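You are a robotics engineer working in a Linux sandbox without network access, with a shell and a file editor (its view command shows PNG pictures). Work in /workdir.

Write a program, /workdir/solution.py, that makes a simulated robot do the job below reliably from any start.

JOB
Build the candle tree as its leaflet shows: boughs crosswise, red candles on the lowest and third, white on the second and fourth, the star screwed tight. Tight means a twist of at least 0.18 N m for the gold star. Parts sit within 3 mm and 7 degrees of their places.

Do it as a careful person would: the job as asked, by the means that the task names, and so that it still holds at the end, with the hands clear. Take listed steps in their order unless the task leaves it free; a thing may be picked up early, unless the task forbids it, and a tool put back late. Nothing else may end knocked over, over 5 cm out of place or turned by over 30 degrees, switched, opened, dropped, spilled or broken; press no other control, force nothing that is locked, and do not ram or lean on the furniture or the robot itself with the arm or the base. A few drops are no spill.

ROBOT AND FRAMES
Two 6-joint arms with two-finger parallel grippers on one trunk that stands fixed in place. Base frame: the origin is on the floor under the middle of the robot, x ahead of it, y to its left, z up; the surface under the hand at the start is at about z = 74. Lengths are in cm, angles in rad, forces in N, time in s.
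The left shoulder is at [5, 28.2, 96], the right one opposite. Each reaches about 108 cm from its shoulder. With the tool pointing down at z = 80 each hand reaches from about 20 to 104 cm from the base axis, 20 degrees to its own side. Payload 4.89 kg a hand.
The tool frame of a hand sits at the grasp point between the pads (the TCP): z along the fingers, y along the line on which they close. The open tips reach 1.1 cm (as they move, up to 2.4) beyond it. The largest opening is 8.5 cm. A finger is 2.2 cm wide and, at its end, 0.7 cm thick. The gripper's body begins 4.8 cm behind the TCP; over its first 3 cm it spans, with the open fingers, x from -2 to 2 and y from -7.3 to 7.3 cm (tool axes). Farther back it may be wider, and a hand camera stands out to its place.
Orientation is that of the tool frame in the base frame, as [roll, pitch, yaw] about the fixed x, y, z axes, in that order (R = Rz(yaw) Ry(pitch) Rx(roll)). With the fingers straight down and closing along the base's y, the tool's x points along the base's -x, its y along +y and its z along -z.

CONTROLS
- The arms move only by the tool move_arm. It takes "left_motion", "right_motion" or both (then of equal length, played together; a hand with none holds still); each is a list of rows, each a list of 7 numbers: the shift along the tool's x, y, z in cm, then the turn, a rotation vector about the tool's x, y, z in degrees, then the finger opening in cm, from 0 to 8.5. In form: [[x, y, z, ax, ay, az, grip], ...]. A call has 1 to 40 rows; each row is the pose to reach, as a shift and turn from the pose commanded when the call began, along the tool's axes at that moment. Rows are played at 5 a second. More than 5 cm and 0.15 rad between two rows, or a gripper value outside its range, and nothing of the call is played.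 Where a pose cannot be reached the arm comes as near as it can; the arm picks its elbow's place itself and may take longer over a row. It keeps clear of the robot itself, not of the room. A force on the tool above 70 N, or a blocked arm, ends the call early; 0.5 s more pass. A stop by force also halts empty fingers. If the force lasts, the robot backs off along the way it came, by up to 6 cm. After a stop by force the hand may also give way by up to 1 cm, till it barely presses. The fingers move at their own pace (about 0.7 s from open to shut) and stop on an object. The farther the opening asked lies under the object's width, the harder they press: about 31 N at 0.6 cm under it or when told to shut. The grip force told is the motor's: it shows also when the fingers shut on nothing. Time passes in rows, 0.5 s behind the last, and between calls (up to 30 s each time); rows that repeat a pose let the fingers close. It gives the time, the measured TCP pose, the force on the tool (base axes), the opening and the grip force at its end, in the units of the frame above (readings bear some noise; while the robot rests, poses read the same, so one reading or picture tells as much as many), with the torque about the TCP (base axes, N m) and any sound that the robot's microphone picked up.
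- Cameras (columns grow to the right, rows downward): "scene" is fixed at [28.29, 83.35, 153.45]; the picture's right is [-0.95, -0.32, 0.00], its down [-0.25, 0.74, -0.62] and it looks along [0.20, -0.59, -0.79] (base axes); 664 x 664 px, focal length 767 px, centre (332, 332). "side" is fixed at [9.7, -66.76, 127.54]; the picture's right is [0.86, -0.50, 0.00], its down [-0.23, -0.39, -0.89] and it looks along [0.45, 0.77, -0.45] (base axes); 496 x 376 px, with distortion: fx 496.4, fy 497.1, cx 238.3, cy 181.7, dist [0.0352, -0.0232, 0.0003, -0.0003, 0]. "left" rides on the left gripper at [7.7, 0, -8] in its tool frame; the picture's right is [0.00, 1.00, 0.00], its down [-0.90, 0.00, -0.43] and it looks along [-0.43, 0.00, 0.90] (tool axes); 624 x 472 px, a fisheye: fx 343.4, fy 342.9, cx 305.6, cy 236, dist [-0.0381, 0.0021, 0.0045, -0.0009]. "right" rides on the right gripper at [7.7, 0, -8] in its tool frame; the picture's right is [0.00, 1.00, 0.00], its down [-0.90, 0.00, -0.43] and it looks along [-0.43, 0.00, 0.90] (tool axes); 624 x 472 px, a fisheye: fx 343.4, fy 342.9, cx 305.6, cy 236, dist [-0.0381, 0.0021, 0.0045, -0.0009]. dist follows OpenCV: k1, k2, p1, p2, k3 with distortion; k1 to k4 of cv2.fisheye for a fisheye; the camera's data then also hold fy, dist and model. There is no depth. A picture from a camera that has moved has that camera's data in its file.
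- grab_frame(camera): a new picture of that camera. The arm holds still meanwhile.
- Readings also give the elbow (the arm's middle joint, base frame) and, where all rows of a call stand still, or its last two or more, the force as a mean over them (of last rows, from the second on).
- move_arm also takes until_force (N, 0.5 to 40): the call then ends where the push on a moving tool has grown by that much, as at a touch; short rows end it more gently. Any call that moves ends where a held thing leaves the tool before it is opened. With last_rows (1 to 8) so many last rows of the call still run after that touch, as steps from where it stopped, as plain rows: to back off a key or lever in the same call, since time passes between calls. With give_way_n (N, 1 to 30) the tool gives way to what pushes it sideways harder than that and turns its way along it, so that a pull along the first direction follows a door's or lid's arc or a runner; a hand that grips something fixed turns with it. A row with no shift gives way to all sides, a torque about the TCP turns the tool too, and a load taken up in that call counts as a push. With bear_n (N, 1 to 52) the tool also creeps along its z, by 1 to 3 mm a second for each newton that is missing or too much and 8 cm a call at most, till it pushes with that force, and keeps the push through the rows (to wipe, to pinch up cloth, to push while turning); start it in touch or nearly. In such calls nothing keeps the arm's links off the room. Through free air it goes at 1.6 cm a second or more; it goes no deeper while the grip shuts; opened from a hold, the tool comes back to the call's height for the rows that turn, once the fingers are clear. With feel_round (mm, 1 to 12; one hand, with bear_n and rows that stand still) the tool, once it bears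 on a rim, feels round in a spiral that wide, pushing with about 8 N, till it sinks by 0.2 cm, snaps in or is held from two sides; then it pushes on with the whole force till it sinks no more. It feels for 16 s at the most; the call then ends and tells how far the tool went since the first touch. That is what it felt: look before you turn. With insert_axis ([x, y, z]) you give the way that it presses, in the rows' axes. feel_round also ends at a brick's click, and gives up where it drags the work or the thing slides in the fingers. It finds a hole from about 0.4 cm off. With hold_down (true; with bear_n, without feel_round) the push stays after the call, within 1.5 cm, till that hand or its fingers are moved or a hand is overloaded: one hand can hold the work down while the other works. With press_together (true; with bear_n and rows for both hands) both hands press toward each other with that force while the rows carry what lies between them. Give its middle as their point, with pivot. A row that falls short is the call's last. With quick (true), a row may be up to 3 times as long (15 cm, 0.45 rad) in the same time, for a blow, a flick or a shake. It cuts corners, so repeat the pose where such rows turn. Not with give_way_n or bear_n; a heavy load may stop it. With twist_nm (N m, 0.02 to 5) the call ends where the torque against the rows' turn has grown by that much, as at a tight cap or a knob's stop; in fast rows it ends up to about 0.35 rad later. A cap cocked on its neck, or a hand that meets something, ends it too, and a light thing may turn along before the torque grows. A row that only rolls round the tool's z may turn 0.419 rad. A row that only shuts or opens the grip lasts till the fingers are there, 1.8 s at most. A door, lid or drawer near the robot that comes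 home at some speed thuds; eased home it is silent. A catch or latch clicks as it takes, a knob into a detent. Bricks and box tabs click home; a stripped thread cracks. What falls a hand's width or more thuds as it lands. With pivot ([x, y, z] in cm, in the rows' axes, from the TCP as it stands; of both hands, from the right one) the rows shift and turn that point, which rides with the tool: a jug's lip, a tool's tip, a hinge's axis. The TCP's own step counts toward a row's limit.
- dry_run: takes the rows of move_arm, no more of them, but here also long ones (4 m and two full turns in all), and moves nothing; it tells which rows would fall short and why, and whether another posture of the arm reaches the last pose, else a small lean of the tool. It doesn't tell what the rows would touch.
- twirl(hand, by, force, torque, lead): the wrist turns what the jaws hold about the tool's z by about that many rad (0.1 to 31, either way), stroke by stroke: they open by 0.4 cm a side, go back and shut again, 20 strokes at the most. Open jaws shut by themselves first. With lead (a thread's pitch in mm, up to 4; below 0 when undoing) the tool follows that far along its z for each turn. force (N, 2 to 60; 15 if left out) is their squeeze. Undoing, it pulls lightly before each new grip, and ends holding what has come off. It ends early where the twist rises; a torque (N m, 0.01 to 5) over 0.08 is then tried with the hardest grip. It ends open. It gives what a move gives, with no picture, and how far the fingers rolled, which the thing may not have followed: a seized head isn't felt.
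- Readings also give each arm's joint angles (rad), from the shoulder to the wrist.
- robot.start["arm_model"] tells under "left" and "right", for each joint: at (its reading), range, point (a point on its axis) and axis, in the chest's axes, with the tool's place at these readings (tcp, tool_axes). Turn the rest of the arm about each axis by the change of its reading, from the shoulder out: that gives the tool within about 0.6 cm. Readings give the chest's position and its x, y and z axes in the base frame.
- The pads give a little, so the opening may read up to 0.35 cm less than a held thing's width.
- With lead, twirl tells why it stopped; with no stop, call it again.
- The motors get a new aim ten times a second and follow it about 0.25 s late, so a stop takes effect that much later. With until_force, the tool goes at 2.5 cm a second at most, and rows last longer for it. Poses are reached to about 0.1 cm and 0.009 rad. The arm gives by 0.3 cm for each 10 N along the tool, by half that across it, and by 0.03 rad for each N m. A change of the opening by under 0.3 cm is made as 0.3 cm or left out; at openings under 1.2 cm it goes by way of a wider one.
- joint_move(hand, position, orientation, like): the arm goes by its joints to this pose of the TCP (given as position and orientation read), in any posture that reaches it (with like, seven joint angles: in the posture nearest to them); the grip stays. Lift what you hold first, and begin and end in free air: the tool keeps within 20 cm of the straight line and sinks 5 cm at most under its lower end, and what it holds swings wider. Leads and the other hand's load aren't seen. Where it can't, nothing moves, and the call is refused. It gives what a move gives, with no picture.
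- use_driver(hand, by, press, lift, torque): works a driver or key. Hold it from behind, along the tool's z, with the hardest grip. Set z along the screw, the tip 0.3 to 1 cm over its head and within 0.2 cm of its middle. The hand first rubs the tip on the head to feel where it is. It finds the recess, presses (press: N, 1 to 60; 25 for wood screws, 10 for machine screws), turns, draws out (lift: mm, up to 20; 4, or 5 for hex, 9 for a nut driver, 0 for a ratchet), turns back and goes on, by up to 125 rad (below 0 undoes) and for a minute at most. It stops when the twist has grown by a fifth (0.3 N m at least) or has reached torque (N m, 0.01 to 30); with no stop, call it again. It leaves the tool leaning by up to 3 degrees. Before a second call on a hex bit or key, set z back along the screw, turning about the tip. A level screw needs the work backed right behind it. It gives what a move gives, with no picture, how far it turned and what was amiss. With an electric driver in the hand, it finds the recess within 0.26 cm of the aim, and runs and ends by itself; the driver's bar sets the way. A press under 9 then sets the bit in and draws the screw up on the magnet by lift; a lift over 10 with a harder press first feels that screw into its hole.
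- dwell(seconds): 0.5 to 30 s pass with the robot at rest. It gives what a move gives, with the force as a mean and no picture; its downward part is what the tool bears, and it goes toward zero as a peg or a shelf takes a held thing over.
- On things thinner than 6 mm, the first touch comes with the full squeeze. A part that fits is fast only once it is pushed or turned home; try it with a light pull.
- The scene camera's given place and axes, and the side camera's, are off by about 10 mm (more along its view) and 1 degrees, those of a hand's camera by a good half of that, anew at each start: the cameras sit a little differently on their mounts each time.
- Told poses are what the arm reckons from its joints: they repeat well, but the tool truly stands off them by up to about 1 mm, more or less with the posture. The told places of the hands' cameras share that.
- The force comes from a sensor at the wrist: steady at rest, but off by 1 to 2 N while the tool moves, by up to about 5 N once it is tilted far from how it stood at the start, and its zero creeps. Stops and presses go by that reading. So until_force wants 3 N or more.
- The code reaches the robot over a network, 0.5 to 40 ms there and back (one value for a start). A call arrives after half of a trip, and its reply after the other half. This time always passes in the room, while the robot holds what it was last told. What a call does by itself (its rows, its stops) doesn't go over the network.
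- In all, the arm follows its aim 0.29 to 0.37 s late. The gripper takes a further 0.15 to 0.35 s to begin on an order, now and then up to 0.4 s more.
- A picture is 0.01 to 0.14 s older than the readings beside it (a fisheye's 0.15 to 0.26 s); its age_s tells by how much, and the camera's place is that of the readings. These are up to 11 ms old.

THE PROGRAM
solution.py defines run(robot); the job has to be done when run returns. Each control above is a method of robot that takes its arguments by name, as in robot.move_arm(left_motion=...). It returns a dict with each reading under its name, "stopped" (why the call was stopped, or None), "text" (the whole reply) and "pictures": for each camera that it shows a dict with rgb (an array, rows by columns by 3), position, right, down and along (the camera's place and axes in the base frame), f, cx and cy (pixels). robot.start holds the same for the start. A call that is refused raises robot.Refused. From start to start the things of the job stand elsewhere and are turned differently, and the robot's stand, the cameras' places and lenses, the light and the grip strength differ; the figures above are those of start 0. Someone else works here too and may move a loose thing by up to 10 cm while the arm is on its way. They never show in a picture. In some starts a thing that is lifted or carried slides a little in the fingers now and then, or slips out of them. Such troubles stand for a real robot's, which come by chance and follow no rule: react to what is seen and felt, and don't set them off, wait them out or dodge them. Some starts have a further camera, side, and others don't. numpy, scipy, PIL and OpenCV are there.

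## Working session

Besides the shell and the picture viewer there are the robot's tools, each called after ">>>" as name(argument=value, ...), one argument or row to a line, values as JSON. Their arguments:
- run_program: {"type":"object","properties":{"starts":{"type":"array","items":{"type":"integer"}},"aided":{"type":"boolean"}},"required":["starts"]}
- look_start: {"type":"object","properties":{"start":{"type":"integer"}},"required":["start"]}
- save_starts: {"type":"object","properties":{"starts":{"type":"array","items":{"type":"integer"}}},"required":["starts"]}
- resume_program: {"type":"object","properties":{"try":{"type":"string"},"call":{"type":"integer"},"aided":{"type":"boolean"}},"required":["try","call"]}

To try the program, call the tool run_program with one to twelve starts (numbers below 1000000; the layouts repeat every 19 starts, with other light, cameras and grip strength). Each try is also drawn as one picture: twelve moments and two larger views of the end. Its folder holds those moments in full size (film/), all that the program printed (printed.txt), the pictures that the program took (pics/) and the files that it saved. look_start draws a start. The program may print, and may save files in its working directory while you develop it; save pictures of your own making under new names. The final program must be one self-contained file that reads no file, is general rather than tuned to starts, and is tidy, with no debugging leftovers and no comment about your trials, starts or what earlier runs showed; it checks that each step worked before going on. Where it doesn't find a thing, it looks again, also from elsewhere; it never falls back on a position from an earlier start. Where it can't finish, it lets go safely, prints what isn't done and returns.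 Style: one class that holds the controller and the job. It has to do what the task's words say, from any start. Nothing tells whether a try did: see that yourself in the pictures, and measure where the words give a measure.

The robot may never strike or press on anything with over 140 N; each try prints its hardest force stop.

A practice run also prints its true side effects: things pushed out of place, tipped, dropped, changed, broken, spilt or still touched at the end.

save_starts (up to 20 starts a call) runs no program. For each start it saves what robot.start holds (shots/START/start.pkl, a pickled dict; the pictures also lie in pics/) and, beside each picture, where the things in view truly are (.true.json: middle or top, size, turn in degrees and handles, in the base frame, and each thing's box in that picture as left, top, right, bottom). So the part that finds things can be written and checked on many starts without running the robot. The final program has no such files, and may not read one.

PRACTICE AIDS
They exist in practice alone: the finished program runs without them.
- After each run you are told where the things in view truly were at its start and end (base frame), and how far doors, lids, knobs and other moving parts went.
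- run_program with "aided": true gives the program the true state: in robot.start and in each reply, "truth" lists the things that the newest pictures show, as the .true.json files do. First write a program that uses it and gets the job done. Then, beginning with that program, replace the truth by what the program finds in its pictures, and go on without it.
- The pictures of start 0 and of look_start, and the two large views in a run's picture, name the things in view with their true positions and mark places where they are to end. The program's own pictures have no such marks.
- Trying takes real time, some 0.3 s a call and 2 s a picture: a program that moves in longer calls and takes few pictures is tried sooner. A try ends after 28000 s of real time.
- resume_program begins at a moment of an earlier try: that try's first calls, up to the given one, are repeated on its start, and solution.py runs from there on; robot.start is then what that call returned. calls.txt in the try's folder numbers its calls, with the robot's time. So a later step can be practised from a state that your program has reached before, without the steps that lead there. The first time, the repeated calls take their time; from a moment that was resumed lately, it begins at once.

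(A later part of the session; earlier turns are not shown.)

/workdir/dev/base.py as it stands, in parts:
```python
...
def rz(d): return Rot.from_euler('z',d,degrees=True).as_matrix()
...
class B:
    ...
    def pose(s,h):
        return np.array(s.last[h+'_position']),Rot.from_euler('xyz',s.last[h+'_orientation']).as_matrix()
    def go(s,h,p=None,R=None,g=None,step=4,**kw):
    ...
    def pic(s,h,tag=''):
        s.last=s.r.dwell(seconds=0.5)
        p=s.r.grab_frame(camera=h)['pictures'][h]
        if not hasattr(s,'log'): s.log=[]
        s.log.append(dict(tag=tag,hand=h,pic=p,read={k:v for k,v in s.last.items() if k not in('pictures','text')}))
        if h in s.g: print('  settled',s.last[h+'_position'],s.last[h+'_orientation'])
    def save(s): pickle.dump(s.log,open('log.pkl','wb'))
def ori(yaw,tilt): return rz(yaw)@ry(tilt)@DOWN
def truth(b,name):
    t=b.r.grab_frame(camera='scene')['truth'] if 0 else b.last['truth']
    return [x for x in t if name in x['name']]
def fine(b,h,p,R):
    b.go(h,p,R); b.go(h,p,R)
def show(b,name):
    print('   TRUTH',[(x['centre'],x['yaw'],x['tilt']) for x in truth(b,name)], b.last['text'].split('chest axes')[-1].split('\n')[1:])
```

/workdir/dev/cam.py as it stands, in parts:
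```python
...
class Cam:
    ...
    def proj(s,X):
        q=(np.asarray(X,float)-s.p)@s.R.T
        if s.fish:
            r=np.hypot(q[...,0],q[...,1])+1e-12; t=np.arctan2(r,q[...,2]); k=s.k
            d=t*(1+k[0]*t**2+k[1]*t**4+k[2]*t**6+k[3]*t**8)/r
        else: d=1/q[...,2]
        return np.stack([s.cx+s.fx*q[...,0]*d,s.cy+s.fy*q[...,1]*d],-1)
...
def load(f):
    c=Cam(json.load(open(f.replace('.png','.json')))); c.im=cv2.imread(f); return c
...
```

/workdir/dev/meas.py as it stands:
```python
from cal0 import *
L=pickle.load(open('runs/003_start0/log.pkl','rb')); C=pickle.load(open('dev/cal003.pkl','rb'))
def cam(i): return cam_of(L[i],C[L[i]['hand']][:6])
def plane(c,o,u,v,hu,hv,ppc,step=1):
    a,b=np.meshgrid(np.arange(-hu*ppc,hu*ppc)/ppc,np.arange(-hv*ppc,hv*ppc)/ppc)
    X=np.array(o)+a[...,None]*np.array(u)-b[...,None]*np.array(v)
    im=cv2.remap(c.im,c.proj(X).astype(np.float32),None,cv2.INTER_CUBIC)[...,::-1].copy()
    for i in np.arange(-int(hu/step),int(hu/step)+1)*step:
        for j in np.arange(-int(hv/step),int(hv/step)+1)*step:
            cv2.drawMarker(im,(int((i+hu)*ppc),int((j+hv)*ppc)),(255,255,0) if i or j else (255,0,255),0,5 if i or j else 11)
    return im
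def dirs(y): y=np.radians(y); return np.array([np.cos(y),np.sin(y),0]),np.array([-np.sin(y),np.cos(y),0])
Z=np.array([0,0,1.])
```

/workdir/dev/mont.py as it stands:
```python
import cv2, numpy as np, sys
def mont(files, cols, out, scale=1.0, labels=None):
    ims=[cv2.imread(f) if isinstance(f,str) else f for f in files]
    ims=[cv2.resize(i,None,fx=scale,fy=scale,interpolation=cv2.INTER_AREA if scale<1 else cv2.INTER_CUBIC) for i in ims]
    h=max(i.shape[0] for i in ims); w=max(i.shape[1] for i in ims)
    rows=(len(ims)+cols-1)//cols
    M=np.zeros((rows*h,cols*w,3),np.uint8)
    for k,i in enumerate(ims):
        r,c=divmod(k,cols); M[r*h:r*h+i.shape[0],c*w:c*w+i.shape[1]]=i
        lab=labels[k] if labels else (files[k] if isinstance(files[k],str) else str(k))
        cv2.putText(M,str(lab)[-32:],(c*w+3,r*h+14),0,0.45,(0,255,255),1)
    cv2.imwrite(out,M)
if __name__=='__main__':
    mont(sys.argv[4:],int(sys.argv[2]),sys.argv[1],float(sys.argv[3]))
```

```bash
cd /workdir; cut -c1-210 runs/004_start0/printed.txt | grep -v -E "settled|^(left|right|chest)[_ ][a-z]" | sed 's/  */ /g; s/\[\] //'
```

```text
right -> [ 42. -45. 110.] err [-0.06 -0.01 0.03] [-0.23 -0.11 -0. ] None [-0.5, 0.2, -0.8] 8.53 1.8
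left -> [ 50. 20. 106.] err [-0.07 0.01 -0.03] [ 0.03 -0.11 -0.09] None [0.4, 0.3, 0.0] 8.53 3.5
left -> [ 50.3 9.1 100. ] err [ 0.02 -0.08 0.02] [-0.13 0.23 0. ] None [0.7, -0.1, 0.4] 8.53 5.0
 TRUTH [([50.3, 9.1, 85.5], 103.0, 0)] []
left -> [ 55. 44. 100.] err [0.06 0.03 0.02] [0.06 0.31 0.2 ] None [0.9, 0.7, -0.4] 5.05 8.5
[-2.06527139e+00 2.30488426e-15 3.37947643e+00]
left -> [51.6 44.33 79.79] err [ 0.08 0.01 -0. ] [ 0. -0.21 -0.06] None [0.4, 0.3, 0.0] 5.05 10.6
left -> [51.6 44.33 79.79] err [ 0.08 0.01 -0. ] [ 0. -0.21 -0.06] None [0.6, 0.5, -0.2] 5.05 11.5
left -> [51.6 44.33 79.79] err [-0.01 -0.04 -0.02] [ 0. -0.21 -0.06] None [0.5, 0.7, -0.3] 5.05 12.4
left -> [51.6 44.33 79.79] err [-0. -0.03 -0.02] [ 0.13 0.19 -0.17] None [0.2, 0.8, -0.7] 5.05 13.3
 TRUTH [([54.9, 44.5, 74.6], 3.0, 0)] []
left -> [51.6 44.33 76.79] err [0.01 0.03 0.06] [-0.11 0.42 0.46] None [0.4, 0.5, 0.3] 5.05 16.3
left -> [51.61 44.36 76.85] err [-0.01 0.01 0. ] [ 0. -0.23 -0. ] None [-0.2, 0.6, 0.6] 3.0 17.6
 TRUTH [([54.9, 44.5, 74.6], 3.0, 0)] []
left -> [ 51.6 44.33 101.79] err [-0.05 0. -0.03] [-0.06 0.23 0. ] None [0.6, 0.6, -1.0] 3.0 20.7
 TRUTH [([54.8, 44.5, 99.5], 3.0, 0)] []
[0.7, 0.8, -1.2] 30.8
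left -> [ 49.56 12.32 100.39] err [ 0.16 -0.03 -0.01] [-0.33 0.19 -0.02] None [1.3, 0.8, -1.2] 3.0 25.7
left -> [ 49.56 12.32 100.39] err [0.04 0.05 0.06] [ 0.13 -0.44 -0.17] None [1.3, 0.8, -1.2] 3.0 26.6
 TRUTH [([50.3, 9.2, 98.2], -77.0, 1)] []
 TRUTH [([50.3, 9.1, 85.5], 103.0, 0)] []
left -> [ 49.56 12.32 100.39] err [0.05 0.04 0.03] [ 0.24 0.19 -0.17] None [1.2, 0.7, -1.4] 3.0 28.6
left -> [ 49.56 12.32 100.39] err [-0.05 0. -0. ] [-0.33 0.31 -0.02] None [1.4, 0.6, -1.5] 3.0 29.5
left -> [49.56 12.32 98.69] err [-0.04 -0.08 -0.06] [-0.27 -0.21 -0.02] None [1.2, 0.4, -1.3] 3.0 31.9
left -> [49.56 12.32 97.69] err [ 0.05 -0.02 -0.01] [ 0.34 -0.21 0.3 ] None [1.2, 0.3, -0.8] 3.0 33.0
left -> [49.56 12.32 96.69] err [ 0.01 0.04 -0.02] [-0.17 0.08 -0.17] None [1.7, -1.3, -1.1] 3.0 34.2
left -> [49.56 12.32 92.19] err [-0.05 0. 0.03] [0.15 0.08 0.24] None [2.2, 0.6, -0.8] 3.0 36.7
left -> [49.56 12.32 87.19] err [ 0.02 -0.02 -0. ] [-0.05 0.19 -0.17] None [1.0, 0.3, -0.6] 3.0 39.4
left -> [49.56 12.32 82.19] err [-0.04 -0.03 -0.01] [-0.1 -0.32 -0.17] None [0.9, 0.9, -0.6] 3.0 42.1
left -> [49.56 12.32 79.19] err [ 0.02 -0.01 0.83] [ 0.25 -0.5 0.35] stopped in row 1 (left hand): the force on the tool changed by as much as was asked; the commanded pose now lies on the row's line, as far
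 TRUTH [([50.3, 9.1, 77.8], -77.0, 0)] []
 TRUTH [([50.3, 9.1, 85.5], 103.0, 0)] []
left -> [49.57 12.3 80.07] err [0. 0. 0.] [0. 0. 0.] None [0.9, 0.0, -0.1] 4.48 47.4
left -> [ 49.57 12.3 104.07] err [-0.04 -0.03 -0.06] [0. 0. 0.] None [0.9, 0.5, -0.8] 4.48 49.3
 TRUTH [([50.3, 9.1, 77.8], -77.0, 0)] []
 TRUTH [([50.3, 9.1, 85.5], 103.0, 0)] []
[55.01381362 23.2 76.16963287]
left -> [ 55.01 23.2 104. ] err [-0.04 -0.01 0.05] [-0.26 0.02 -0.07] None [0.7, 0.7, -0.8] 5.0 53.4
left -> [55.01 23.2 80.17] err [0.09 0.08 0. ] [ 0.3 0.02 -0.03] None [1.3, 0.7, -0.3] 5.0 55.4
left -> [55.01 23.2 80.17] err [-0.01 -0.11 -0.01] [-0.27 0.19 -0.17] None [0.7, 0.8, -0.5] 5.0 56.3
 TRUTH [([56.3, 23.2, 75.2], 64.0, 0), ([38.4, -16.8, 75.2], 76.0, 0), ([79.0, -14.2, 75.2], -139.0, 0)] []
left -> [55.01 23.2 76.17] err [-0.01 0. 0.17] [-0.18 -0.21 0.35] stopped in row 1 (left hand): the force on the tool changed by as much as was asked; the commanded pose now lies on the row's line, as far
left -> [55. 23.2 76.34] err [-0.03 0.05 0.22] [ 0.21 -0.4 -0.28] None [0.4, 2.5, 4.5] 3.0 61.9
left -> [ 55.01 23.2 101.17] err [ 0.16 -0.05 -0.23] [ 0.06 0.23 -0. ] None [0.8, 0.8, -1.0] 3.0 65.0
 TRUTH [([56.6, 23.2, 99.6], 65.0, 0), ([38.4, -16.8, 75.2], 76.0, 0), ([79.0, -14.2, 75.2], -139.0, 0)] []
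left -> [49.21 9.78 99.92] err [-0.08 0.02 0.01] [0.15 0.3 0. ] None [1.2, 0.9, -0.8] 3.0 67.9
left -> [49.21 9.78 99.92] err [ 0.04 -0.05 0. ] [0.04 0.3 0. ] None [1.0, 0.8, -1.2] 3.0 68.8
 TRUTH [([50.4, 9.0, 98.6], 33.0, 1), ([38.4, -16.8, 75.2], 76.0, 0), ([79.0, -14.2, 75.2], -139.0, 0)] []
left -> [49.21 9.78 97.92] err [0.01 0.03 0.03] [-0.09 -0.38 0. ] None [1.3, 1.1, -0.6] 3.0 71.3
left -> [49.21 9.78 96.92] err [0. 0.01 0.82] [-0.09 -0.27 0. ] stopped in row 1 (left hand): the force on the tool changed by as much as was asked; the commanded pose now lies on the row's line, as far al
left -> [49.21 9.78 95.92] err [0.01 0.07 0.05] [-0.09 -0.44 0. ] None [1.0, 1.0, -0.6] 3.0 73.8
left -> [49.21 9.78 90.92] err [-0.07 -0.02 -0.01] [-0.02 0.42 0. ] None [0.3, 2.9, 0.7] 3.0 76.5
left -> [49.21 9.78 85.92] err [-0.01 0.01 -0.06] [ 0.28 0.13 -0.14] None [-0.2, 2.4, -0.3] 2.97 79.2
left -> [49.21 9.78 81.92] err [0.04 0.01 0.07] [-0.09 -0.33 0. ] None [1.3, 1.1, -0.4] 2.97 81.5
left -> [49.21 9.78 79.92] err [0.04 0.03 1.02] [-0.22 -0.27 0.14] stopped in row 1 (left hand): the force on the tool changed by as much as was asked; the commanded pose now lies on the row's line, as far al
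 TRUTH [([50.4, 9.1, 79.6], 34.0, 0), ([38.4, -16.8, 75.2], 76.0, 0), ([79.0, -14.2, 75.2], -139.0, 0)] []
 TRUTH [([50.3, 9.1, 85.5], 103.0, 0)] []
left -> [49.24 9.81 80.95] err [0.01 0. 0. ] [ 0.08 0.34 -0.04] None [1.3, 1.2, -0.5] 4.48 87.4
left -> [ 49.25 9.81 104.95] err [-0.03 -0.03 0.01] [-0. 0.11 0. ] None [1.6, 1.3, -0.9] 4.48 89.5
 TRUTH [([50.3, 9.1, 79.6], 34.0, 0), ([38.4, -16.8, 75.2], 76.0, 0), ([79.0, -14.2, 75.2], -139.0, 0)] []
 TRUTH [([50.3, 9.1, 85.5], 103.0, 0)] []
left -> [ 42. 60. 110.] err [ 0.08 -0.05 -0.07] [-0.02 -0.17 -0.09] None [0.2, -0.3, 0.3] 4.48 94.0
right -> [ 64. -15.4 103. ] err [ 0.04 0.01 -0.03] [ 0.09 0.17 -0.03] None [-0.1, 0.4, -0.8] 2.97 96.8
right -> [ 64. -15.4 84. ] err [0.06 0.01 0.02] [-0.09 -0.11 0.02] None [-0.5, 0.3, -0.3] 2.97 98.5
right -> [ 64. -15.4 84. ] err [-0.05 -0.02 -0.04] [-0.09 -0.17 0.02] None [-0.6, 0.0, -0.2] 2.97 99.5
 TRUTH [([64.8, -1.9, 77.3], 87.0, 0), ([69.0, -6.6, 77.3], 87.0, 0), ([64.0, -15.4, 77.3], 87.0, 0), ([69.3, -2.1, 77.3], 87.0, 0)] []
right -> [ 64. -15.4 80. ] err [ 0. 0. -0.01] [-0.09 -0.11 0.02] None [-0.3, 0.7, -0.7] 2.97 102.8
right -> [ 64. -15.4 79.99] err [0.01 0. 0. ] [ 0.18 0.4 -0.06] None [-0.1, 0.3, -0.8] 1.27 104.3
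right -> [ 64. -15.4 80.4] err [0.01 0.01 0. ] [0. 0. 0.] None [-1.0, -0.4, -1.3] 1.27 106.3
right -> [ 64. -15.4 80.8] err [ 0.01 -0.02 0.04] [0. 0. 0.] None [-0.8, -0.7, -0.6] 1.27 107.2
right -> [ 64. -15.4 81.2] err [ 0. 0.02 -0.03] [0. 0. 0.] None [-1.0, -0.6, -0.8] 1.27 108.1
right -> [ 64. -15.4 87. ] err [-0.11 -0.03 -0.02] [-0.06 -0.06 0. ] None [-0.7, -1.1, -0.7] 1.27 109.2
 TRUTH [([64.8, -1.9, 77.3], 87.0, 0), ([69.0, -6.6, 77.3], 87.0, 0), ([64.0, -15.4, 84.4], 87.0, 0), ([69.3, -2.1, 77.3], 87.0, 0)] []
right -> [52.86 -2.01 87. ] err [-0. -0.05 -0.04] [0.32 0.11 0.01] None [-0.5, -0.4, -0.2] 1.27 114.8
right -> [52.86 -2.01 84.1 ] err [-0.03 0.05 -0.01] [-0.32 0.11 0.01] None [-0.6, 0.2, -1.0] 1.27 115.7
right -> [52.86 -2.01 84.1 ] err [-0.01 0.04 0.01] [-0.21 0.11 0.01] None [-0.9, 0.2, -0.8] 1.27 116.6
 TRUTH [([64.8, -1.9, 77.3], 87.0, 0), ([69.0, -6.6, 77.3], 87.0, 0), ([52.8, -1.9, 81.4], -170.0, 1), ([69.3, -2.1, 77.3], 87.0, 0)] []
right -> [52.86 -2.01 83.6 ] err [ 0.01 -0.07 -0.02] [ 0.21 -0.4 0.01] None [-1.2, 0.4, -0.3] 1.27 118.5
 TRUTH [([64.8, -1.9, 77.3], 87.0, 0), ([69.0, -6.6, 77.3], 87.0, 0), ([52.9, -2.0, 80.9], -170.0, 1), ([69.3, -2.1, 77.3], 87.0, 0)] []
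right -> [52.86 -2.01 83.3 ] err [ 0.02 0.01 -0.02] [0.32 0.11 0.01] None [-0.1, -0.7, -0.3] 1.27 119.5
 TRUTH [([64.8, -1.9, 77.3], 87.0, 0), ([69.0, -6.6, 77.3], 87.0, 0), ([52.9, -1.9, 80.6], -170.0, 0), ([69.3, -2.1, 77.3], 87.0, 0)] []
right -> [52.86 -2.01 83. ] err [ 0.04 0.05 -0.01] [-0.21 0.23 0.01] None [-0.6, -0.7, -0.8] 1.27 120.3
 TRUTH [([64.8, -1.9, 77.3], 87.0, 0), ([69.0, -6.6, 77.3], 87.0, 0), ([52.9, -1.9, 80.3], -170.0, 0), ([69.3, -2.1, 77.3], 87.0, 0)] []
right -> [52.86 -2.01 82.7 ] err [-0.03 -0.03 0.08] [-0.32 -0.17 0.01] None [-0.3, -1.4, 0.2] 1.27 121.5
 TRUTH [([64.8, -1.9, 77.3], 87.0, 0), ([69.0, -6.6, 77.3], 87.0, 0), ([52.8, -2.0, 80.1], -170.0, 1), ([69.3, -2.1, 77.3], 87.0, 0)] []
right -> [52.86 -2.01 82.4 ] err [-0.02 -0.02 0.03] [ 0.32 -0.29 0.01] None [-0.2, 0.1, 1.6] 1.27 122.4
 TRUTH [([64.8, -1.9, 77.3], 87.0, 0), ([69.0, -6.6, 77.3], 87.0, 0), ([52.9, -1.9, 79.8], -170.0, 1), ([69.3, -2.1, 77.3], 87.0, 0)] []
right -> [52.86 -2.01 82. ] err [0.04 0.03 0.32] [0.09 0. 0.01] stopped in row 1 (right hand): the force on the tool changed by as much as was asked; the commanded pose now lies on the row's line, as far alo
 TRUTH [([64.8, -1.9, 77.3], 87.0, 0), ([69.0, -6.6, 77.3], 87.0, 0), ([52.9, -1.9, 79.7], -170.0, 0), ([69.3, -2.1, 77.3], 87.0, 0)] ["stopped in row 1 (right hand): the force on the tool changed by as much 
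clock: 123.4
stopped in row 1 (right hand): the force on the tool changed by as much as was asked; the commanded pose now lies on the row's line, as far along as the tool got
 TRUTH [([50.3, 9.1, 78.3], -77.0, 6)] []
 TRUTH [([50.3, 9.1, 85.5], 103.0, 0)] []
right -> [52.91 -1.98 82.34] err [0. 0. 0.] [0. 0. 0.] None [-0.6, -0.2, -0.3] 3.05 125.8
right -> [52.86 -2.01 90. ] err [-0.11 -0.03 -0.01] [0. 0. 0.] None [-1.3, -0.4, -1.0] 3.05 126.9
 TRUTH [([64.8, -1.9, 77.3], 87.0, 0), ([69.0, -6.6, 77.3], 87.0, 0), ([52.9, -1.9, 80.2], -171.0, 0), ([69.3, -2.1, 77.3], 87.0, 0)] []
```

```bash
cd /workdir; python3 - <<'E'
import sys; sys.path.insert(0,'dev')
from meas import *
P={28:(0,[(118,446),(243,424),(296,528),(198,622),(84,557),(181,472),(232,493),(218,546),(162,558),(143,508)]),29:(400,[(516,436),(644,424),(698,542),(598,630),(485,561),(582,471),(632,499),(619,551),(560,559),(535,508)]),30:(800,[(920,446),(1045,424),(1096,530),(999,623),(885,557),(983,471),(1034,494),(1018,546),(962,558),(938,510)])}
X=[]
for k in range(10):
    X.append(tri([(cam(i),cam(i).proj([67+(p[k][0]-o-200)/40,6.5-(p[k][1]-600)/40,75.2])) for i,(o,p) in P.items()]))
X=np.array(X); c=X.mean(0); print(X.round(2),c,np.linalg.norm(X-c,axis=1))
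E
cat dev/base.py > solution.py; cat >> solution.py <<'E'
def run(robot):
    b=B(robot); A='right'; H='left'; Z=np.array([0,0,1.])
    b.go(H,[45,50,110])
    nut=np.array([69.3,5.6,75.2]); yaw=-48   # star points to +x of the tool
    R=ori(yaw,0); b.go(A,[69.3,5.6,104],ori(90,0),5); 
    R=ori(132,0); u=rz(132)[:,0]; p=nut-0.3*u; p[2]=76.6
    fine(b,A,p+3*Z,R); b.pic(A,'pre'); b.go(A,p,R,until_force=5); b.go(A,g=0); b.pic(A,'heldA'); b.go(A,p+10*Z); b.pic(A,'heldA'); print(b.last[A+'_ft_force'])
    # star frame in tool A: z axis, y normal
    az=u*np.cos(.125)-Z*np.sin(.125); ay=Z*np.cos(.125)+u*np.sin(.125); S=R.T@np.array([np.cross(ay,az),ay,az]).T; o=R.T@(nut-0.75*az-b.pose(A)[0]+10*Z)
    b.go(A,[66,0,106]); b.go(A,[55,-10,106],ori(90,-45)); pa,Ra=b.pose(A); Sw=Ra@S; ow=pa+Ra@o; print(Sw.round(2),ow)
    Rb=np.array([np.cross(Sw[:,1],-Sw[:,2]),Sw[:,1],-Sw[:,2]]).T
    if Rb[0,0]>0: Rb=Rb@rz(180)
    pb=ow+Sw[:,2]*5.5
    b.go(H,pb+Sw[:,2]*10,Rb,3); fine(b,H,pb+Sw[:,2]*6,Rb); b.pic(H,'hand'); b.go(H,pb,Rb,until_force=5); b.pic(H,'hand'); b.go(H,g=0); b.pic(H,'hand'); b.pic(A,'hand'); b.pic('side')
    b.go(A,g=5); b.go(A,pa-Ra[:,2]*8); b.pic(H,'heldB'); b.pic(A,'obs')
    s=truth(b,'stand')[0]; show(b,'stand'); post=np.array([*s['centre'][:2],97.1]); R=ori(0,0)
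    b.go(H,post+9*Z,R); fine(b,H,post+6.5*Z,R); b.pic(H,'heldB'); show(b,'stand'); s=truth(b,'stand')[0]; post=np.array([*s['centre'][:2],97.1]); fine(b,H,post+6.5*Z,R);
    Ro=ori(90,-55); cam=post+2*Z-17*(Ro@[-.43,0,.9]); b.go(A,cam-Ro@[7.7,0,-8]-[0,2,-2],Ro,8.5); b.pic(A,'obs'); b.pic(H,'heldB')
    b.go(H,post+6.5*Z,ori(90,0)); b.pic(A,'obs'); b.pic(H,'heldB')
    b.go(H,post+6.5*Z,ori(170,0)); b.pic(A,'obs'); b.pic(H,'heldB')
    b.save()
E
```

```text
[[64.87 10.7  74.83]
 [68.1  10.92 75.18]
 [69.36  7.93 75.65]
 [66.97  5.78 75.46]
 [64.15  7.48 75.33]
 [66.55  9.74 75.16]
 [67.82  9.02 75.35]
 [67.46  7.72 75.38]
 [66.04  7.53 75.22]
 [65.46  8.79 75.19]] [66.67806391  8.56104075 75.27336575] [2.83573989 2.75348828 2.78135968 2.79941952 2.74796541 1.19602853
 1.23034632 1.15638244 1.21344842 1.23896267]
```

>>> run_program(
  starts=[0],
  aided=true,
)

```text
start 0: the program ran to its end; ended at 62 s after 58 calls; force stops 0; side effects: tr star is still touched; picture: runs/005_start0/film.png
truly, at the start (base frame, cm): red tree stand middle [50.3, 9.1, 85.5], turned 103.0 degrees; longest green bough middle [54.9, 44.5, 74.6], turned 3.0 degrees; red candle middle [64.8, -1.9, 77.3], turned 87.0 degrees; red candle middle [69.0, -6.6, 77.3], turned 87.0 degrees; wooden bead middle [56.3, 23.2, 75.2], turned 64.0 degrees; long green bough middle [50.7, 56.7, 74.6], turned -4.0 degrees; white candle middle [64.3, -10.9, 77.3], turned 87.0 degrees; white candle middle [68.5, -15.6, 77.3], turned 87.0 degrees; wooden bead middle [38.4, -16.8, 75.2], turned 76.0 degrees; middle green bough middle [62.6, 32.1, 74.6], turned -8.0 degrees; red candle middle [64.0, -15.4, 77.3], turned 87.0 degrees; red candle middle [69.3, -2.1, 77.3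], turned 87.0 degrees; wooden bead middle [79.0, -14.2, 75.2], turned -139.0 degrees; short green bough middle [64.3, 50.5, 74.6], turned 0.0 degrees; white candle middle [64.5, -6.4, 77.3], turned 87.0 degrees; white candle middle [68.8, -11.1, 77.3], turned 87.0 degrees
truly, at the end (base frame, cm): red tree stand middle [50.3, 9.1, 85.5], turned 103.0 degrees; longest green bough middle [54.9, 44.5, 74.6], turned 3.0 degrees; red candle middle [64.8, -1.9, 77.3], turned 87.0 degrees; red candle middle [69.0, -6.6, 77.3], turned 87.0 degrees; wooden bead middle [56.3, 23.2, 75.2], turned 64.0 degrees; long green bough middle [50.7, 56.7, 74.6], turned -4.0 degrees; white candle middle [64.3, -10.9, 77.3], turned 87.0 degrees; white candle middle [68.5, -15.6, 77.3], turned 87.0 degrees; wooden bead middle [38.4, -16.8, 75.2], turned 76.0 degrees; middle green bough middle [62.6, 32.1, 74.6], turned -8.0 degrees; red candle middle [64.0, -15.4, 77.3], turned 87.0 degrees; red candle middle [69.3, -2.1, 77.3], turned 87.0 degrees; wooden bead middle [79.0, -14.2, 75.2], turned -139.0 degrees; short green bough middle [64.3, 50.5, 74.6], turned 0.0 degrees; white candle middle [64.5, -6.4, 77.3], turned 87.0 degrees; white candle middle [68.8, -11.1, 77.3], turned 87.0 degrees
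21.2
[[-1.   -0.01  0.  ]
 [ 0.01 -0.61  0.79]
 [-0.    0.79  0.61]] [ 54.98486605  -9.29091794 104.86824876]
left -> [ 55.04   2.95 114.37] err [-0.12  0.05 -0.02] [-0.18  0.47  0.04] None [1.6, 0.9, -1.1] 3.0 [] 24.5
left -> [ 55.03  -0.21 111.92] err [ 0.05 -0.04  0.05] [ 0.22 -0.37  0.18] None [1.8, 0.8, -1.1] 3.0 [] 25.6
left -> [ 55.03  -0.21 111.92] err [ 0.1  -0.   -0.06] [-0.07 -0.07 -0.39] None [1.4, 0.8, -0.9] 3.0 [] 26.5
  settled [55.12, -0.2, 111.85] [-2.232, -0.002, 3.14]
left -> [ 55.01  -4.95 108.24] err [-0.09  0.01  0.03] [-0.01 -0.    0.18] None [1.7, 1.0, -0.7] 3.0 [] 30.6
  settled [54.91, -4.94, 108.28] [-2.231, 0.005, 3.133]
left -> [ 54.91  -4.94 108.28] err [0.01 0.   0.01] [0.23 0.   0.  ] None [1.8, 0.9, -0.5] 1.0 [] 33.1
  settled [54.91, -4.94, 108.29] [-2.227, 0.005, 3.133]
  settled [54.92, -9.87, 106.04] [-3.138, 0.787, -1.574]
right -> [ 54.92  -9.87 106.04] err [0. 0. 0.] [0. 0. 0.] None [-2.7, 0.3, -1.2] 5.05 [] 37.8
right -> [ 54.93 -15.53 111.73] err [ 0.01 -0.03  0.01] [0. 0. 0.] None [-3.2, 0.5, -1.5] 5.08 [] 39.1
  settled [54.91, -4.95, 108.27] [-2.231, 0.005, 3.133]
  settled [54.96, -15.55, 111.73] [-3.138, 0.787, -1.574]
   TRUTH [([50.3, 9.1, 85.5], 103.0, 0)] []
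left -> [ 50.3   9.1 106.1] err [0.02 0.05 0.01] [0.21 0.   0.21] None [0.2, -0.1, 0.4] 1.0 [] 43.6
left -> [ 50.3   9.1 103.6] err [ 0.02  0.03 -0.03] [-0.32  0.12 -0.26] None [0.3, 0.2, 0.5] 1.0 [] 44.5
left -> [ 50.3   9.1 103.6] err [ 0.07 -0.06 -0.06] [ 0.21 -0.11  0.21] None [0.3, 0.0, -0.1] 1.0 [] 45.4
  settled [50.36, 9.05, 103.55] [-3.138, 0.0, 3.138]
   TRUTH [([50.3, 9.1, 85.5], 103.0, 0)] []
left -> [ 50.3   9.1 103.6] err [-0.08  0.01 -0.01] [-0.21  0.11 -0.21] None [0.5, -0.3, 0.2] 1.0 [] 47.4
left -> [ 50.3   9.1 103.6] err [0.01 0.02 0.11] [-0.09  0.11 -0.09] None [0.6, -0.2, 0.1] 1.0 [] 48.3
right -> [ 50.3    1.34 105.61] err [-0.04 -0.03 -0.02] [-0.32  0.4   0.21] None [-3.1, 0.2, -1.1] 8.53 [] 50.0
  settled [50.27, 1.3, 105.59] [3.129, 0.955, -1.579]
  settled [50.32, 9.1, 103.69] [3.14, 0.0, -3.14]
left -> [ 50.3   9.1 103.6] err [-0.03 -0.03 -0.07] [0.26 0.29 0.13] None [0.6, 0.2, 0.3] 1.0 [] 55.4
  settled [50.26, 1.31, 105.59] [3.129, 0.955, -1.579]
  settled [50.27, 9.08, 103.54] [-3.137, -0.005, -1.573]
left -> [ 50.3   9.1 103.6] err [0.07 0.13 0.06] [-1.00e-02  2.30e-01  1.71e+01] None [0.2, 0.3, 0.0] 1.0 [] 60.2
  settled [50.26, 1.31, 105.59] [3.129, 0.955, -1.579]
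  settled [50.37, 9.23, 103.66] [3.142, -0.004, -0.473]
```

```bash
cd /workdir; cut -c1-150 runs/005_start0/printed.txt | grep -v -E "settled|^(left|right|chest)[_ ][a-z]" | sed 's/  */ /g; s/\[\] //' | head -22; tail -2 runs/005_start0/calls.txt; python3 - <<'E'
import sys,glob,pickle; sys.path.insert(0,'dev')
from mont import *
L=pickle.load(open('runs/005_start0/log.pkl','rb'))
im=[l['pic']['rgb'][...,::-1].copy() for l in L]
k=[0,2,3,5,6,7,8,9,11,12,13,15]
mont([im[i] for i in k],4,'dev/m1.png',0.68,labels=k)
E
```

```text
left -> [ 45. 50. 110.] err [ 0.04 -0.07 0.02] [ 0.17 -0.11 0. ] None [0.6, 0.0, 0.2] 8.53 2.5
right -> [ 69.3 5.6 104. ] err [ 0.01 -0.03 -0.07] [-0.21 -0. 0.13] None [-1.0, -0.5, -0.7] 5.05 6.1
right -> [69.5 5.38 79.6 ] err [ 0.07 -0.09 0.02] [ 0.09 0.11 -0.1 ] None [-0.9, -0.2, -0.6] 5.0 8.2
right -> [69.5 5.38 79.6 ] err [ 0.02 0.07 -0.05] [ 0.32 0.11 -0.1 ] None [-0.8, -0.1, 0.1] 5.05 9.1
right -> [69.5 5.38 76.6 ] err [-0. -0.03 0.06] [-0.21 -0.11 -0.1 ] None [-0.3, -0.1, -0.4] 5.0 12.0
right -> [69.5 5.35 76.66] err [ 0. 0. -0.01] [0. 0. 0.] None [-0.1, -0.2, -0.7] 2.67 13.3
right -> [69.5 5.38 86.6 ] err [-0. -0.02 -0.03] [0. 0. 0.] None [-1.3, -0.3, -1.3] 2.67 15.7
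[-1.4, -0.3, -1.2]
right -> [ 66. 0. 106.] err [-0.02 0.01 0.03] [0. 0. 0.] None [-0.8, -0.2, -0.8] 2.67 18.7
right -> [ 55. -10. 106.] err [-0.02 0.12 0.07] [0.38 0.02 0.17] None [-2.8, 0.4, -1.6] 2.67 21.2
[[-1. -0.01 0. ]
 [ 0.01 -0.61 0.79]
 [-0. 0.79 0.61]] [ 54.98486605 -9.29091794 104.86824876]
left -> [ 55.04 2.95 114.37] err [-0.12 0.05 -0.02] [-0.18 0.47 0.04] None [1.6, 0.9, -1.1] 3.0 24.5
left -> [ 55.03 -0.21 111.92] err [ 0.05 -0.04 0.05] [ 0.22 -0.37 0.18] None [1.8, 0.8, -1.1] 3.0 25.6
left -> [ 55.03 -0.21 111.92] err [ 0.1 -0. -0.06] [-0.07 -0.07 -0.39] None [1.4, 0.8, -0.9] 3.0 26.5
left -> [ 55.01 -4.95 108.24] err [-0.09 0.01 0.03] [-0.01 -0. 0.18] None [1.7, 1.0, -0.7] 3.0 30.6
left -> [ 54.91 -4.94 108.28] err [0.01 0. 0.01] [0.23 0. 0. ] None [1.8, 0.9, -0.5] 1.0 33.1
right -> [ 54.92 -9.87 106.04] err [0. 0. 0.] [0. 0. 0.] None [-2.7, 0.3, -1.2] 5.05 37.8
right -> [ 54.93 -15.53 111.73] err [ 0.01 -0.03 0.01] [0. 0. 0.] None [-3.2, 0.5, -1.5] 5.08 39.1
 TRUTH [([50.3, 9.1, 85.5], 103.0, 0)] []
left -> [ 50.3 9.1 106.1] err [0.02 0.05 0.01] [0.21 0. 0.21] None [0.2, -0.1, 0.4] 1.0 43.6
57 62.2 s dwell
58 62.3 s grab_frame
```

View /workdir/dev/m1.png

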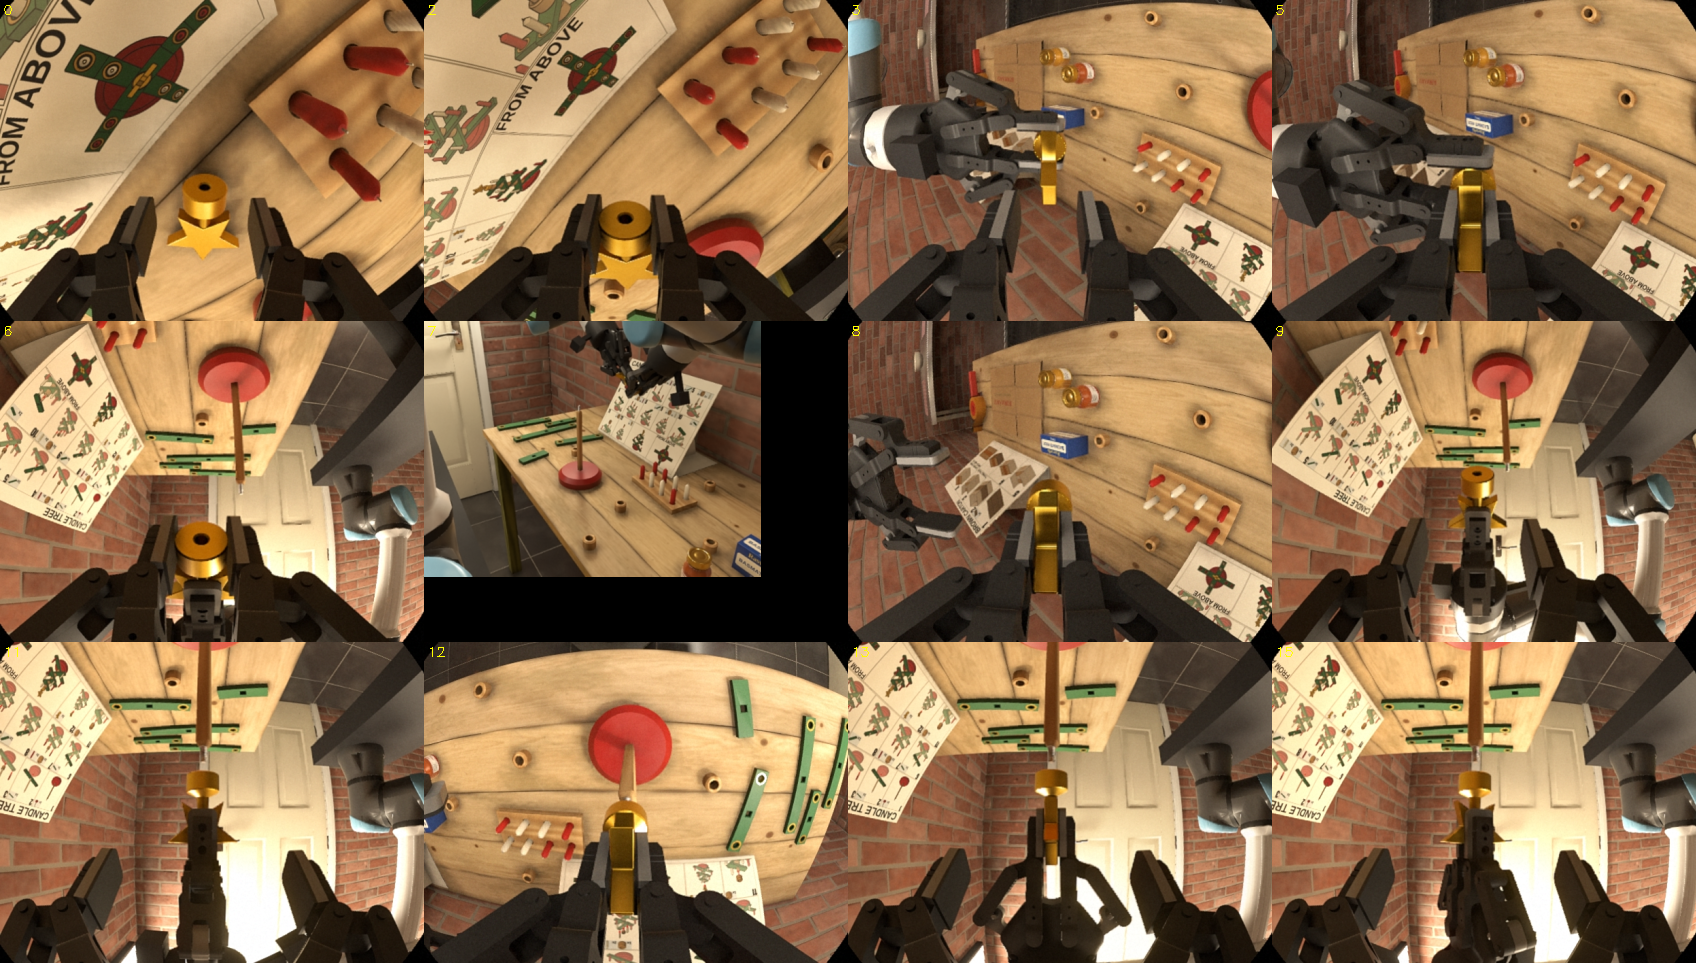

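```bash
cd /workdir; python3 - <<'E'
import sys; sys.path.insert(0,'dev')
import meas
from meas import *
meas.L[:]=pickle.load(open('runs/005_start0/log.pkl','rb'))
ims=[plane(cam(i),[50.3,9.1,100],[1,0,0],Z,3.5,5,55,.5) for i in (11,13)]
p=np.array(L[12]['read']['left_position'])
ims.append(cv2.resize(L[12]['pic']['rgb'][190:410,225:380,::-1],None,fx=2.5,fy=2.5,interpolation=cv2.INTER_CUBIC))
mont(ims,3,'dev/m1.png'); print(cam(11).p)
E
sed -n 44,54p runs/005_start0/calls.txt
```

```text
[ 49.90537777  -9.33632266 103.87458166]
44 50.0 s move_arm
45 51.0 s dwell
46 51.0 s grab_frame
47 52.0 s dwell
48 52.1 s grab_frame
49 55.4 s move_arm
50 56.4 s dwell
51 56.4 s grab_frame
52 57.5 s dwell
53 57.5 s grab_frame
54 60.2 s move_arm
```

View /workdir/dev/m1.png

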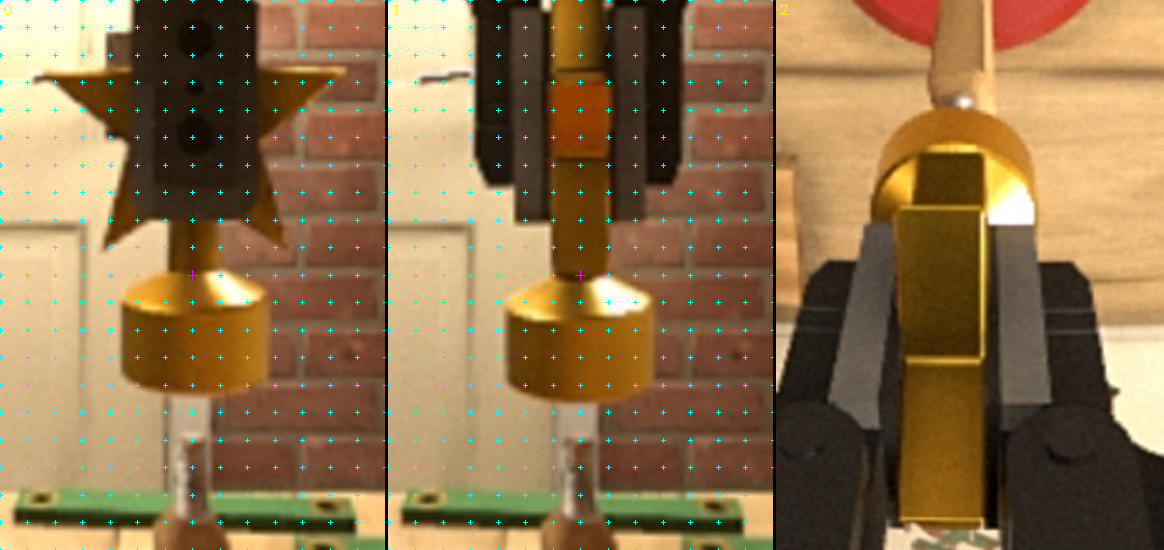

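```bash
cd /workdir; cat dev/base.py > solution.py; cat >> solution.py <<'E'
def run(robot):
    b=B(robot); A='right'; H='left'; Z=np.array([0,0,1.]); b.g[H]=0
    def rep(tag):
        r=b.last; print(tag,r[H+'_position'],round(np.degrees(r[H+'_orientation'][2])),r[H+'_ft_force'],r[H+'_ft_torque'],r[H+'_width'],r['clock'],r['text'].split('chest axes')[-1].split('\n')[1:],[(x['centre'],x['yaw'],x['tilt']) for x in truth(b,'stand')])
    b.go(H,[50.28,9.1,103.2],ori(120,0)); b.go(H,[50.28,9.1,103.0],ori(120,0))
    for z in (102.6,102.3,102,101.7,101.4,101):
        r=b.go(H,[50.28,9.1,z],ori(120,0),until_force=4)
        if r['stopped']: break
    rep('touch'); b.pic(A,'obs')
    for s in range(12):
        for half in range(2):
            b.last=robot.move_arm(left_motion=[[0,0,0,0,0,15*k,0] for k in range(1,7)],bear_n=4,twist_nm=0.2); rep(f'turn{s}')
            if b.last['stopped']: break
        if b.last['stopped']: break
        if s==0:
            b.last=robot.move_arm(left_motion=[[0,0,-0.3,0,0,0,0]]*3); rep('pull'); b.pic(A,'obs')
            b.last=robot.move_arm(left_motion=[[0,0,0.2,0,0,0,0]])
        b.last=robot.move_arm(left_motion=[[0,0,0,0,0,0,7.5]]+[[0,0,0,0,0,-22.5*k,7.5] for k in range(1,9)]+[[0,0,0,0,0,-180,7.5]]*2)
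        if s%2==0: b.pic(A,'obs')
        b.last=robot.move_arm(left_motion=[[0,0,0,0,0,0,0]]); rep('regrip')
    b.pic(A,'obs'); rep('end')
    b.save()
E
```

```text
(no output)
```

>>> resume_program(
  try="005_start0",
  call=48,
  aided=true,
)

```text
start 0: the program ran to its end; ended at 144 s after 53 calls; force stops 0; side effects: tr star is still touched; picture: runs/006_start0/film.png
truly, at the start (base frame, cm): red tree stand middle [50.3, 9.1, 85.5], turned 103.0 degrees; longest green bough middle [54.9, 44.5, 74.6], turned 3.0 degrees; red candle middle [64.8, -1.9, 77.3], turned 87.0 degrees; red candle middle [69.0, -6.6, 77.3], turned 87.0 degrees; wooden bead middle [56.3, 23.2, 75.2], turned 64.0 degrees; long green bough middle [50.7, 56.7, 74.6], turned -4.0 degrees; white candle middle [64.3, -10.9, 77.3], turned 87.0 degrees; white candle middle [68.5, -15.6, 77.3], turned 87.0 degrees; wooden bead middle [38.4, -16.8, 75.2], turned 76.0 degrees; middle green bough middle [62.6, 32.1, 74.6], turned -8.0 degrees; red candle middle [64.0, -15.4, 77.3], turned 87.0 degrees; red candle middle [69.3, -2.1, 77.3], turned 87.0 degrees; wooden bead middle [79.0, -14.2, 75.2], turned -139.0 degrees; short green bough middle [64.3, 50.5, 74.6], turned 0.0 degrees; white candle middle [64.5, -6.4, 77.3], turned 87.0 degrees; white candle middle [68.8, -11.1, 77.3], turned 87.0 degrees
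truly, at the end (base frame, cm): red tree stand middle [50.3, 9.1, 85.5], turned 103.0 degrees; longest green bough middle [54.9, 44.5, 74.6], turned 3.0 degrees; red candle middle [64.8, -1.9, 77.3], turned 87.0 degrees; red candle middle [69.0, -6.6, 77.3], turned 87.0 degrees; wooden bead middle [56.3, 23.2, 75.2], turned 64.0 degrees; long green bough middle [50.7, 56.7, 74.6], turned -4.0 degrees; white candle middle [64.3, -10.9, 77.3], turned 87.0 degrees; white candle middle [68.5, -15.6, 77.3], turned 87.0 degrees; wooden bead middle [38.4, -16.8, 75.2], turned 76.0 degrees; middle green bough middle [62.6, 32.1, 74.6], turned -8.0 degrees; red candle middle [64.0, -15.4, 77.3], turned 87.0 degrees; red candle middle [69.3, -2.1, 77.3], turned 87.0 degrees; wooden bead middle [79.0, -14.2, 75.2], turned -139.0 degrees; short green bough middle [64.3, 50.5, 74.6], turned 0.0 degrees; white candle middle [64.5, -6.4, 77.3], turned 87.0 degrees; white candle middle [68.8, -11.1, 77.3], turned 87.0 degrees
, 9.1, 85.6], 103.0, 0)]
regrip [50.29, 9.11, 101.2] -60 [1.1, 0.3, 0.3] [0.02, 0.02, -0.01] 1.0 87.2 [] [([50.3, 9.1, 85.5], 103.0, 0)]
turn2 [50.22, 9.13, 101.17] -150 [0.1, 1.0, 2.9] [-0.05, 0.08, 0.03] 1.0 89.2 [] [([50.3, 9.1, 85.5], 103.0, 0)]
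turn2 [50.26, 9.18, 101.17] 120 [-0.8, 3.8, 5.3] [-0.05, 0.1, 0.03] 1.0 91.0 [] [([50.3, 9.1, 85.6], 103.0, 0)]
  settled [50.27, 1.32, 105.6] [3.129, 0.955, -1.579]
regrip [50.3, 9.08, 101.02] -60 [1.4, 0.9, 0.2] [-0.03, -0.01, 0.02] 1.0 97.9 [] [([50.3, 9.1, 85.5], 103.0, 0)]
turn3 [50.22, 9.1, 101.0] -150 [0.0, 0.5, 3.1] [0.0, 0.04, 0.03] 1.0 99.9 [] [([50.3, 9.1, 85.5], 103.0, 0)]
turn3 [50.27, 9.16, 100.96] 120 [-0.7, 3.0, 3.5] [-0.02, 0.05, 0.03] 1.0 101.9 [] [([50.3, 9.1, 85.6], 103.0, 0)]
regrip [50.28, 9.16, 100.82] -60 [1.6, 0.8, 0.5] [-0.04, 0.04, -0.01] 1.0 108.0 [] [([50.3, 9.1, 85.5], 103.0, 0)]
turn4 [50.28, 9.16, 100.79] -151 [-0.4, 0.7, 5.3] [0.0, 0.05, 0.05] 1.0 110.0 [] [([50.3, 9.1, 85.5], 103.0, 0)]
turn4 [50.26, 9.16, 100.75] 120 [0.3, 0.3, 2.8] [-0.01, 0.05, 0.03] 1.0 111.9 [] [([50.3, 9.1, 85.5], 103.0, 0)]
  settled [50.27, 1.32, 105.6] [3.129, 0.955, -1.579]
regrip [50.28, 9.14, 100.62] -60 [0.3, 0.3, 0.5] [-0.02, 0.0, 0.01] 1.0 118.5 [] [([50.3, 9.1, 85.5], 103.0, 0)]
turn5 [50.27, 9.14, 100.6] -150 [-0.4, 0.0, 2.9] [0.02, -0.25, 0.04] 1.0 120.4 [] [([50.3, 9.1, 85.5], 103.0, 0)]
turn5 [50.27, 9.14, 100.57] 120 [0.4, 0.3, 3.1] [0.0, 0.05, 0.04] 1.0 122.5 [] [([50.3, 9.1, 85.5], 103.0, 0)]
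regrip [50.27, 9.14, 100.43] -60 [1.0, 0.5, 0.4] [-0.04, 0.05, -0.01] 1.0 127.9 [] [([50.3, 9.1, 85.5], 103.0, 0)]
turn6 [50.28, 9.13, 100.41] -150 [-0.2, 0.5, 5.2] [-0.01, 0.07, 0.05] 1.0 129.8 [] [([50.3, 9.1, 85.5], 103.0, 0)]
turn6 [50.27, 9.13, 100.38] 120 [0.5, 0.2, 3.0] [-0.01, 0.1, 0.04] 1.0 131.8 [] [([50.3, 9.1, 85.5], 103.0, 0)]
  settled [50.27, 1.32, 105.6] [3.129, 0.955, -1.579]
regrip [50.28, 9.14, 100.25] -60 [0.8, 0.4, 0.1] [-0.02, 0.02, 0.01] 1.0 138.6 [] [([50.3, 9.1, 85.5], 103.0, 0)]
turn7 [50.27, 9.14, 100.23] -150 [-0.1, 0.4, 2.7] [-0.02, 0.03, 0.04] 1.0 140.5 [] [([50.3, 9.1, 85.5], 103.0, 0)]
turn7 [50.27, 9.16, 100.18] 122 [0.8, 0.2, 1.0] [-0.01, 0.06, -0.24] 1.0 142.6 ['stopped in row 6 (left hand): the torque grew by the amount asked; the commanded pose is now the measured one'] [([50.3, 9.1, 85.5], 103.0, 0)]
  settled [50.27, 1.32, 105.6] [3.129, 0.955, -1.579]
end [50.27, 9.16, 100.18] 122 [0.6, -0.1, 0.3] [0.0, 0.05, -0.23] 1.0 143.6 [] [([50.3, 9.1, 85.5], 103.0, 0)]
```

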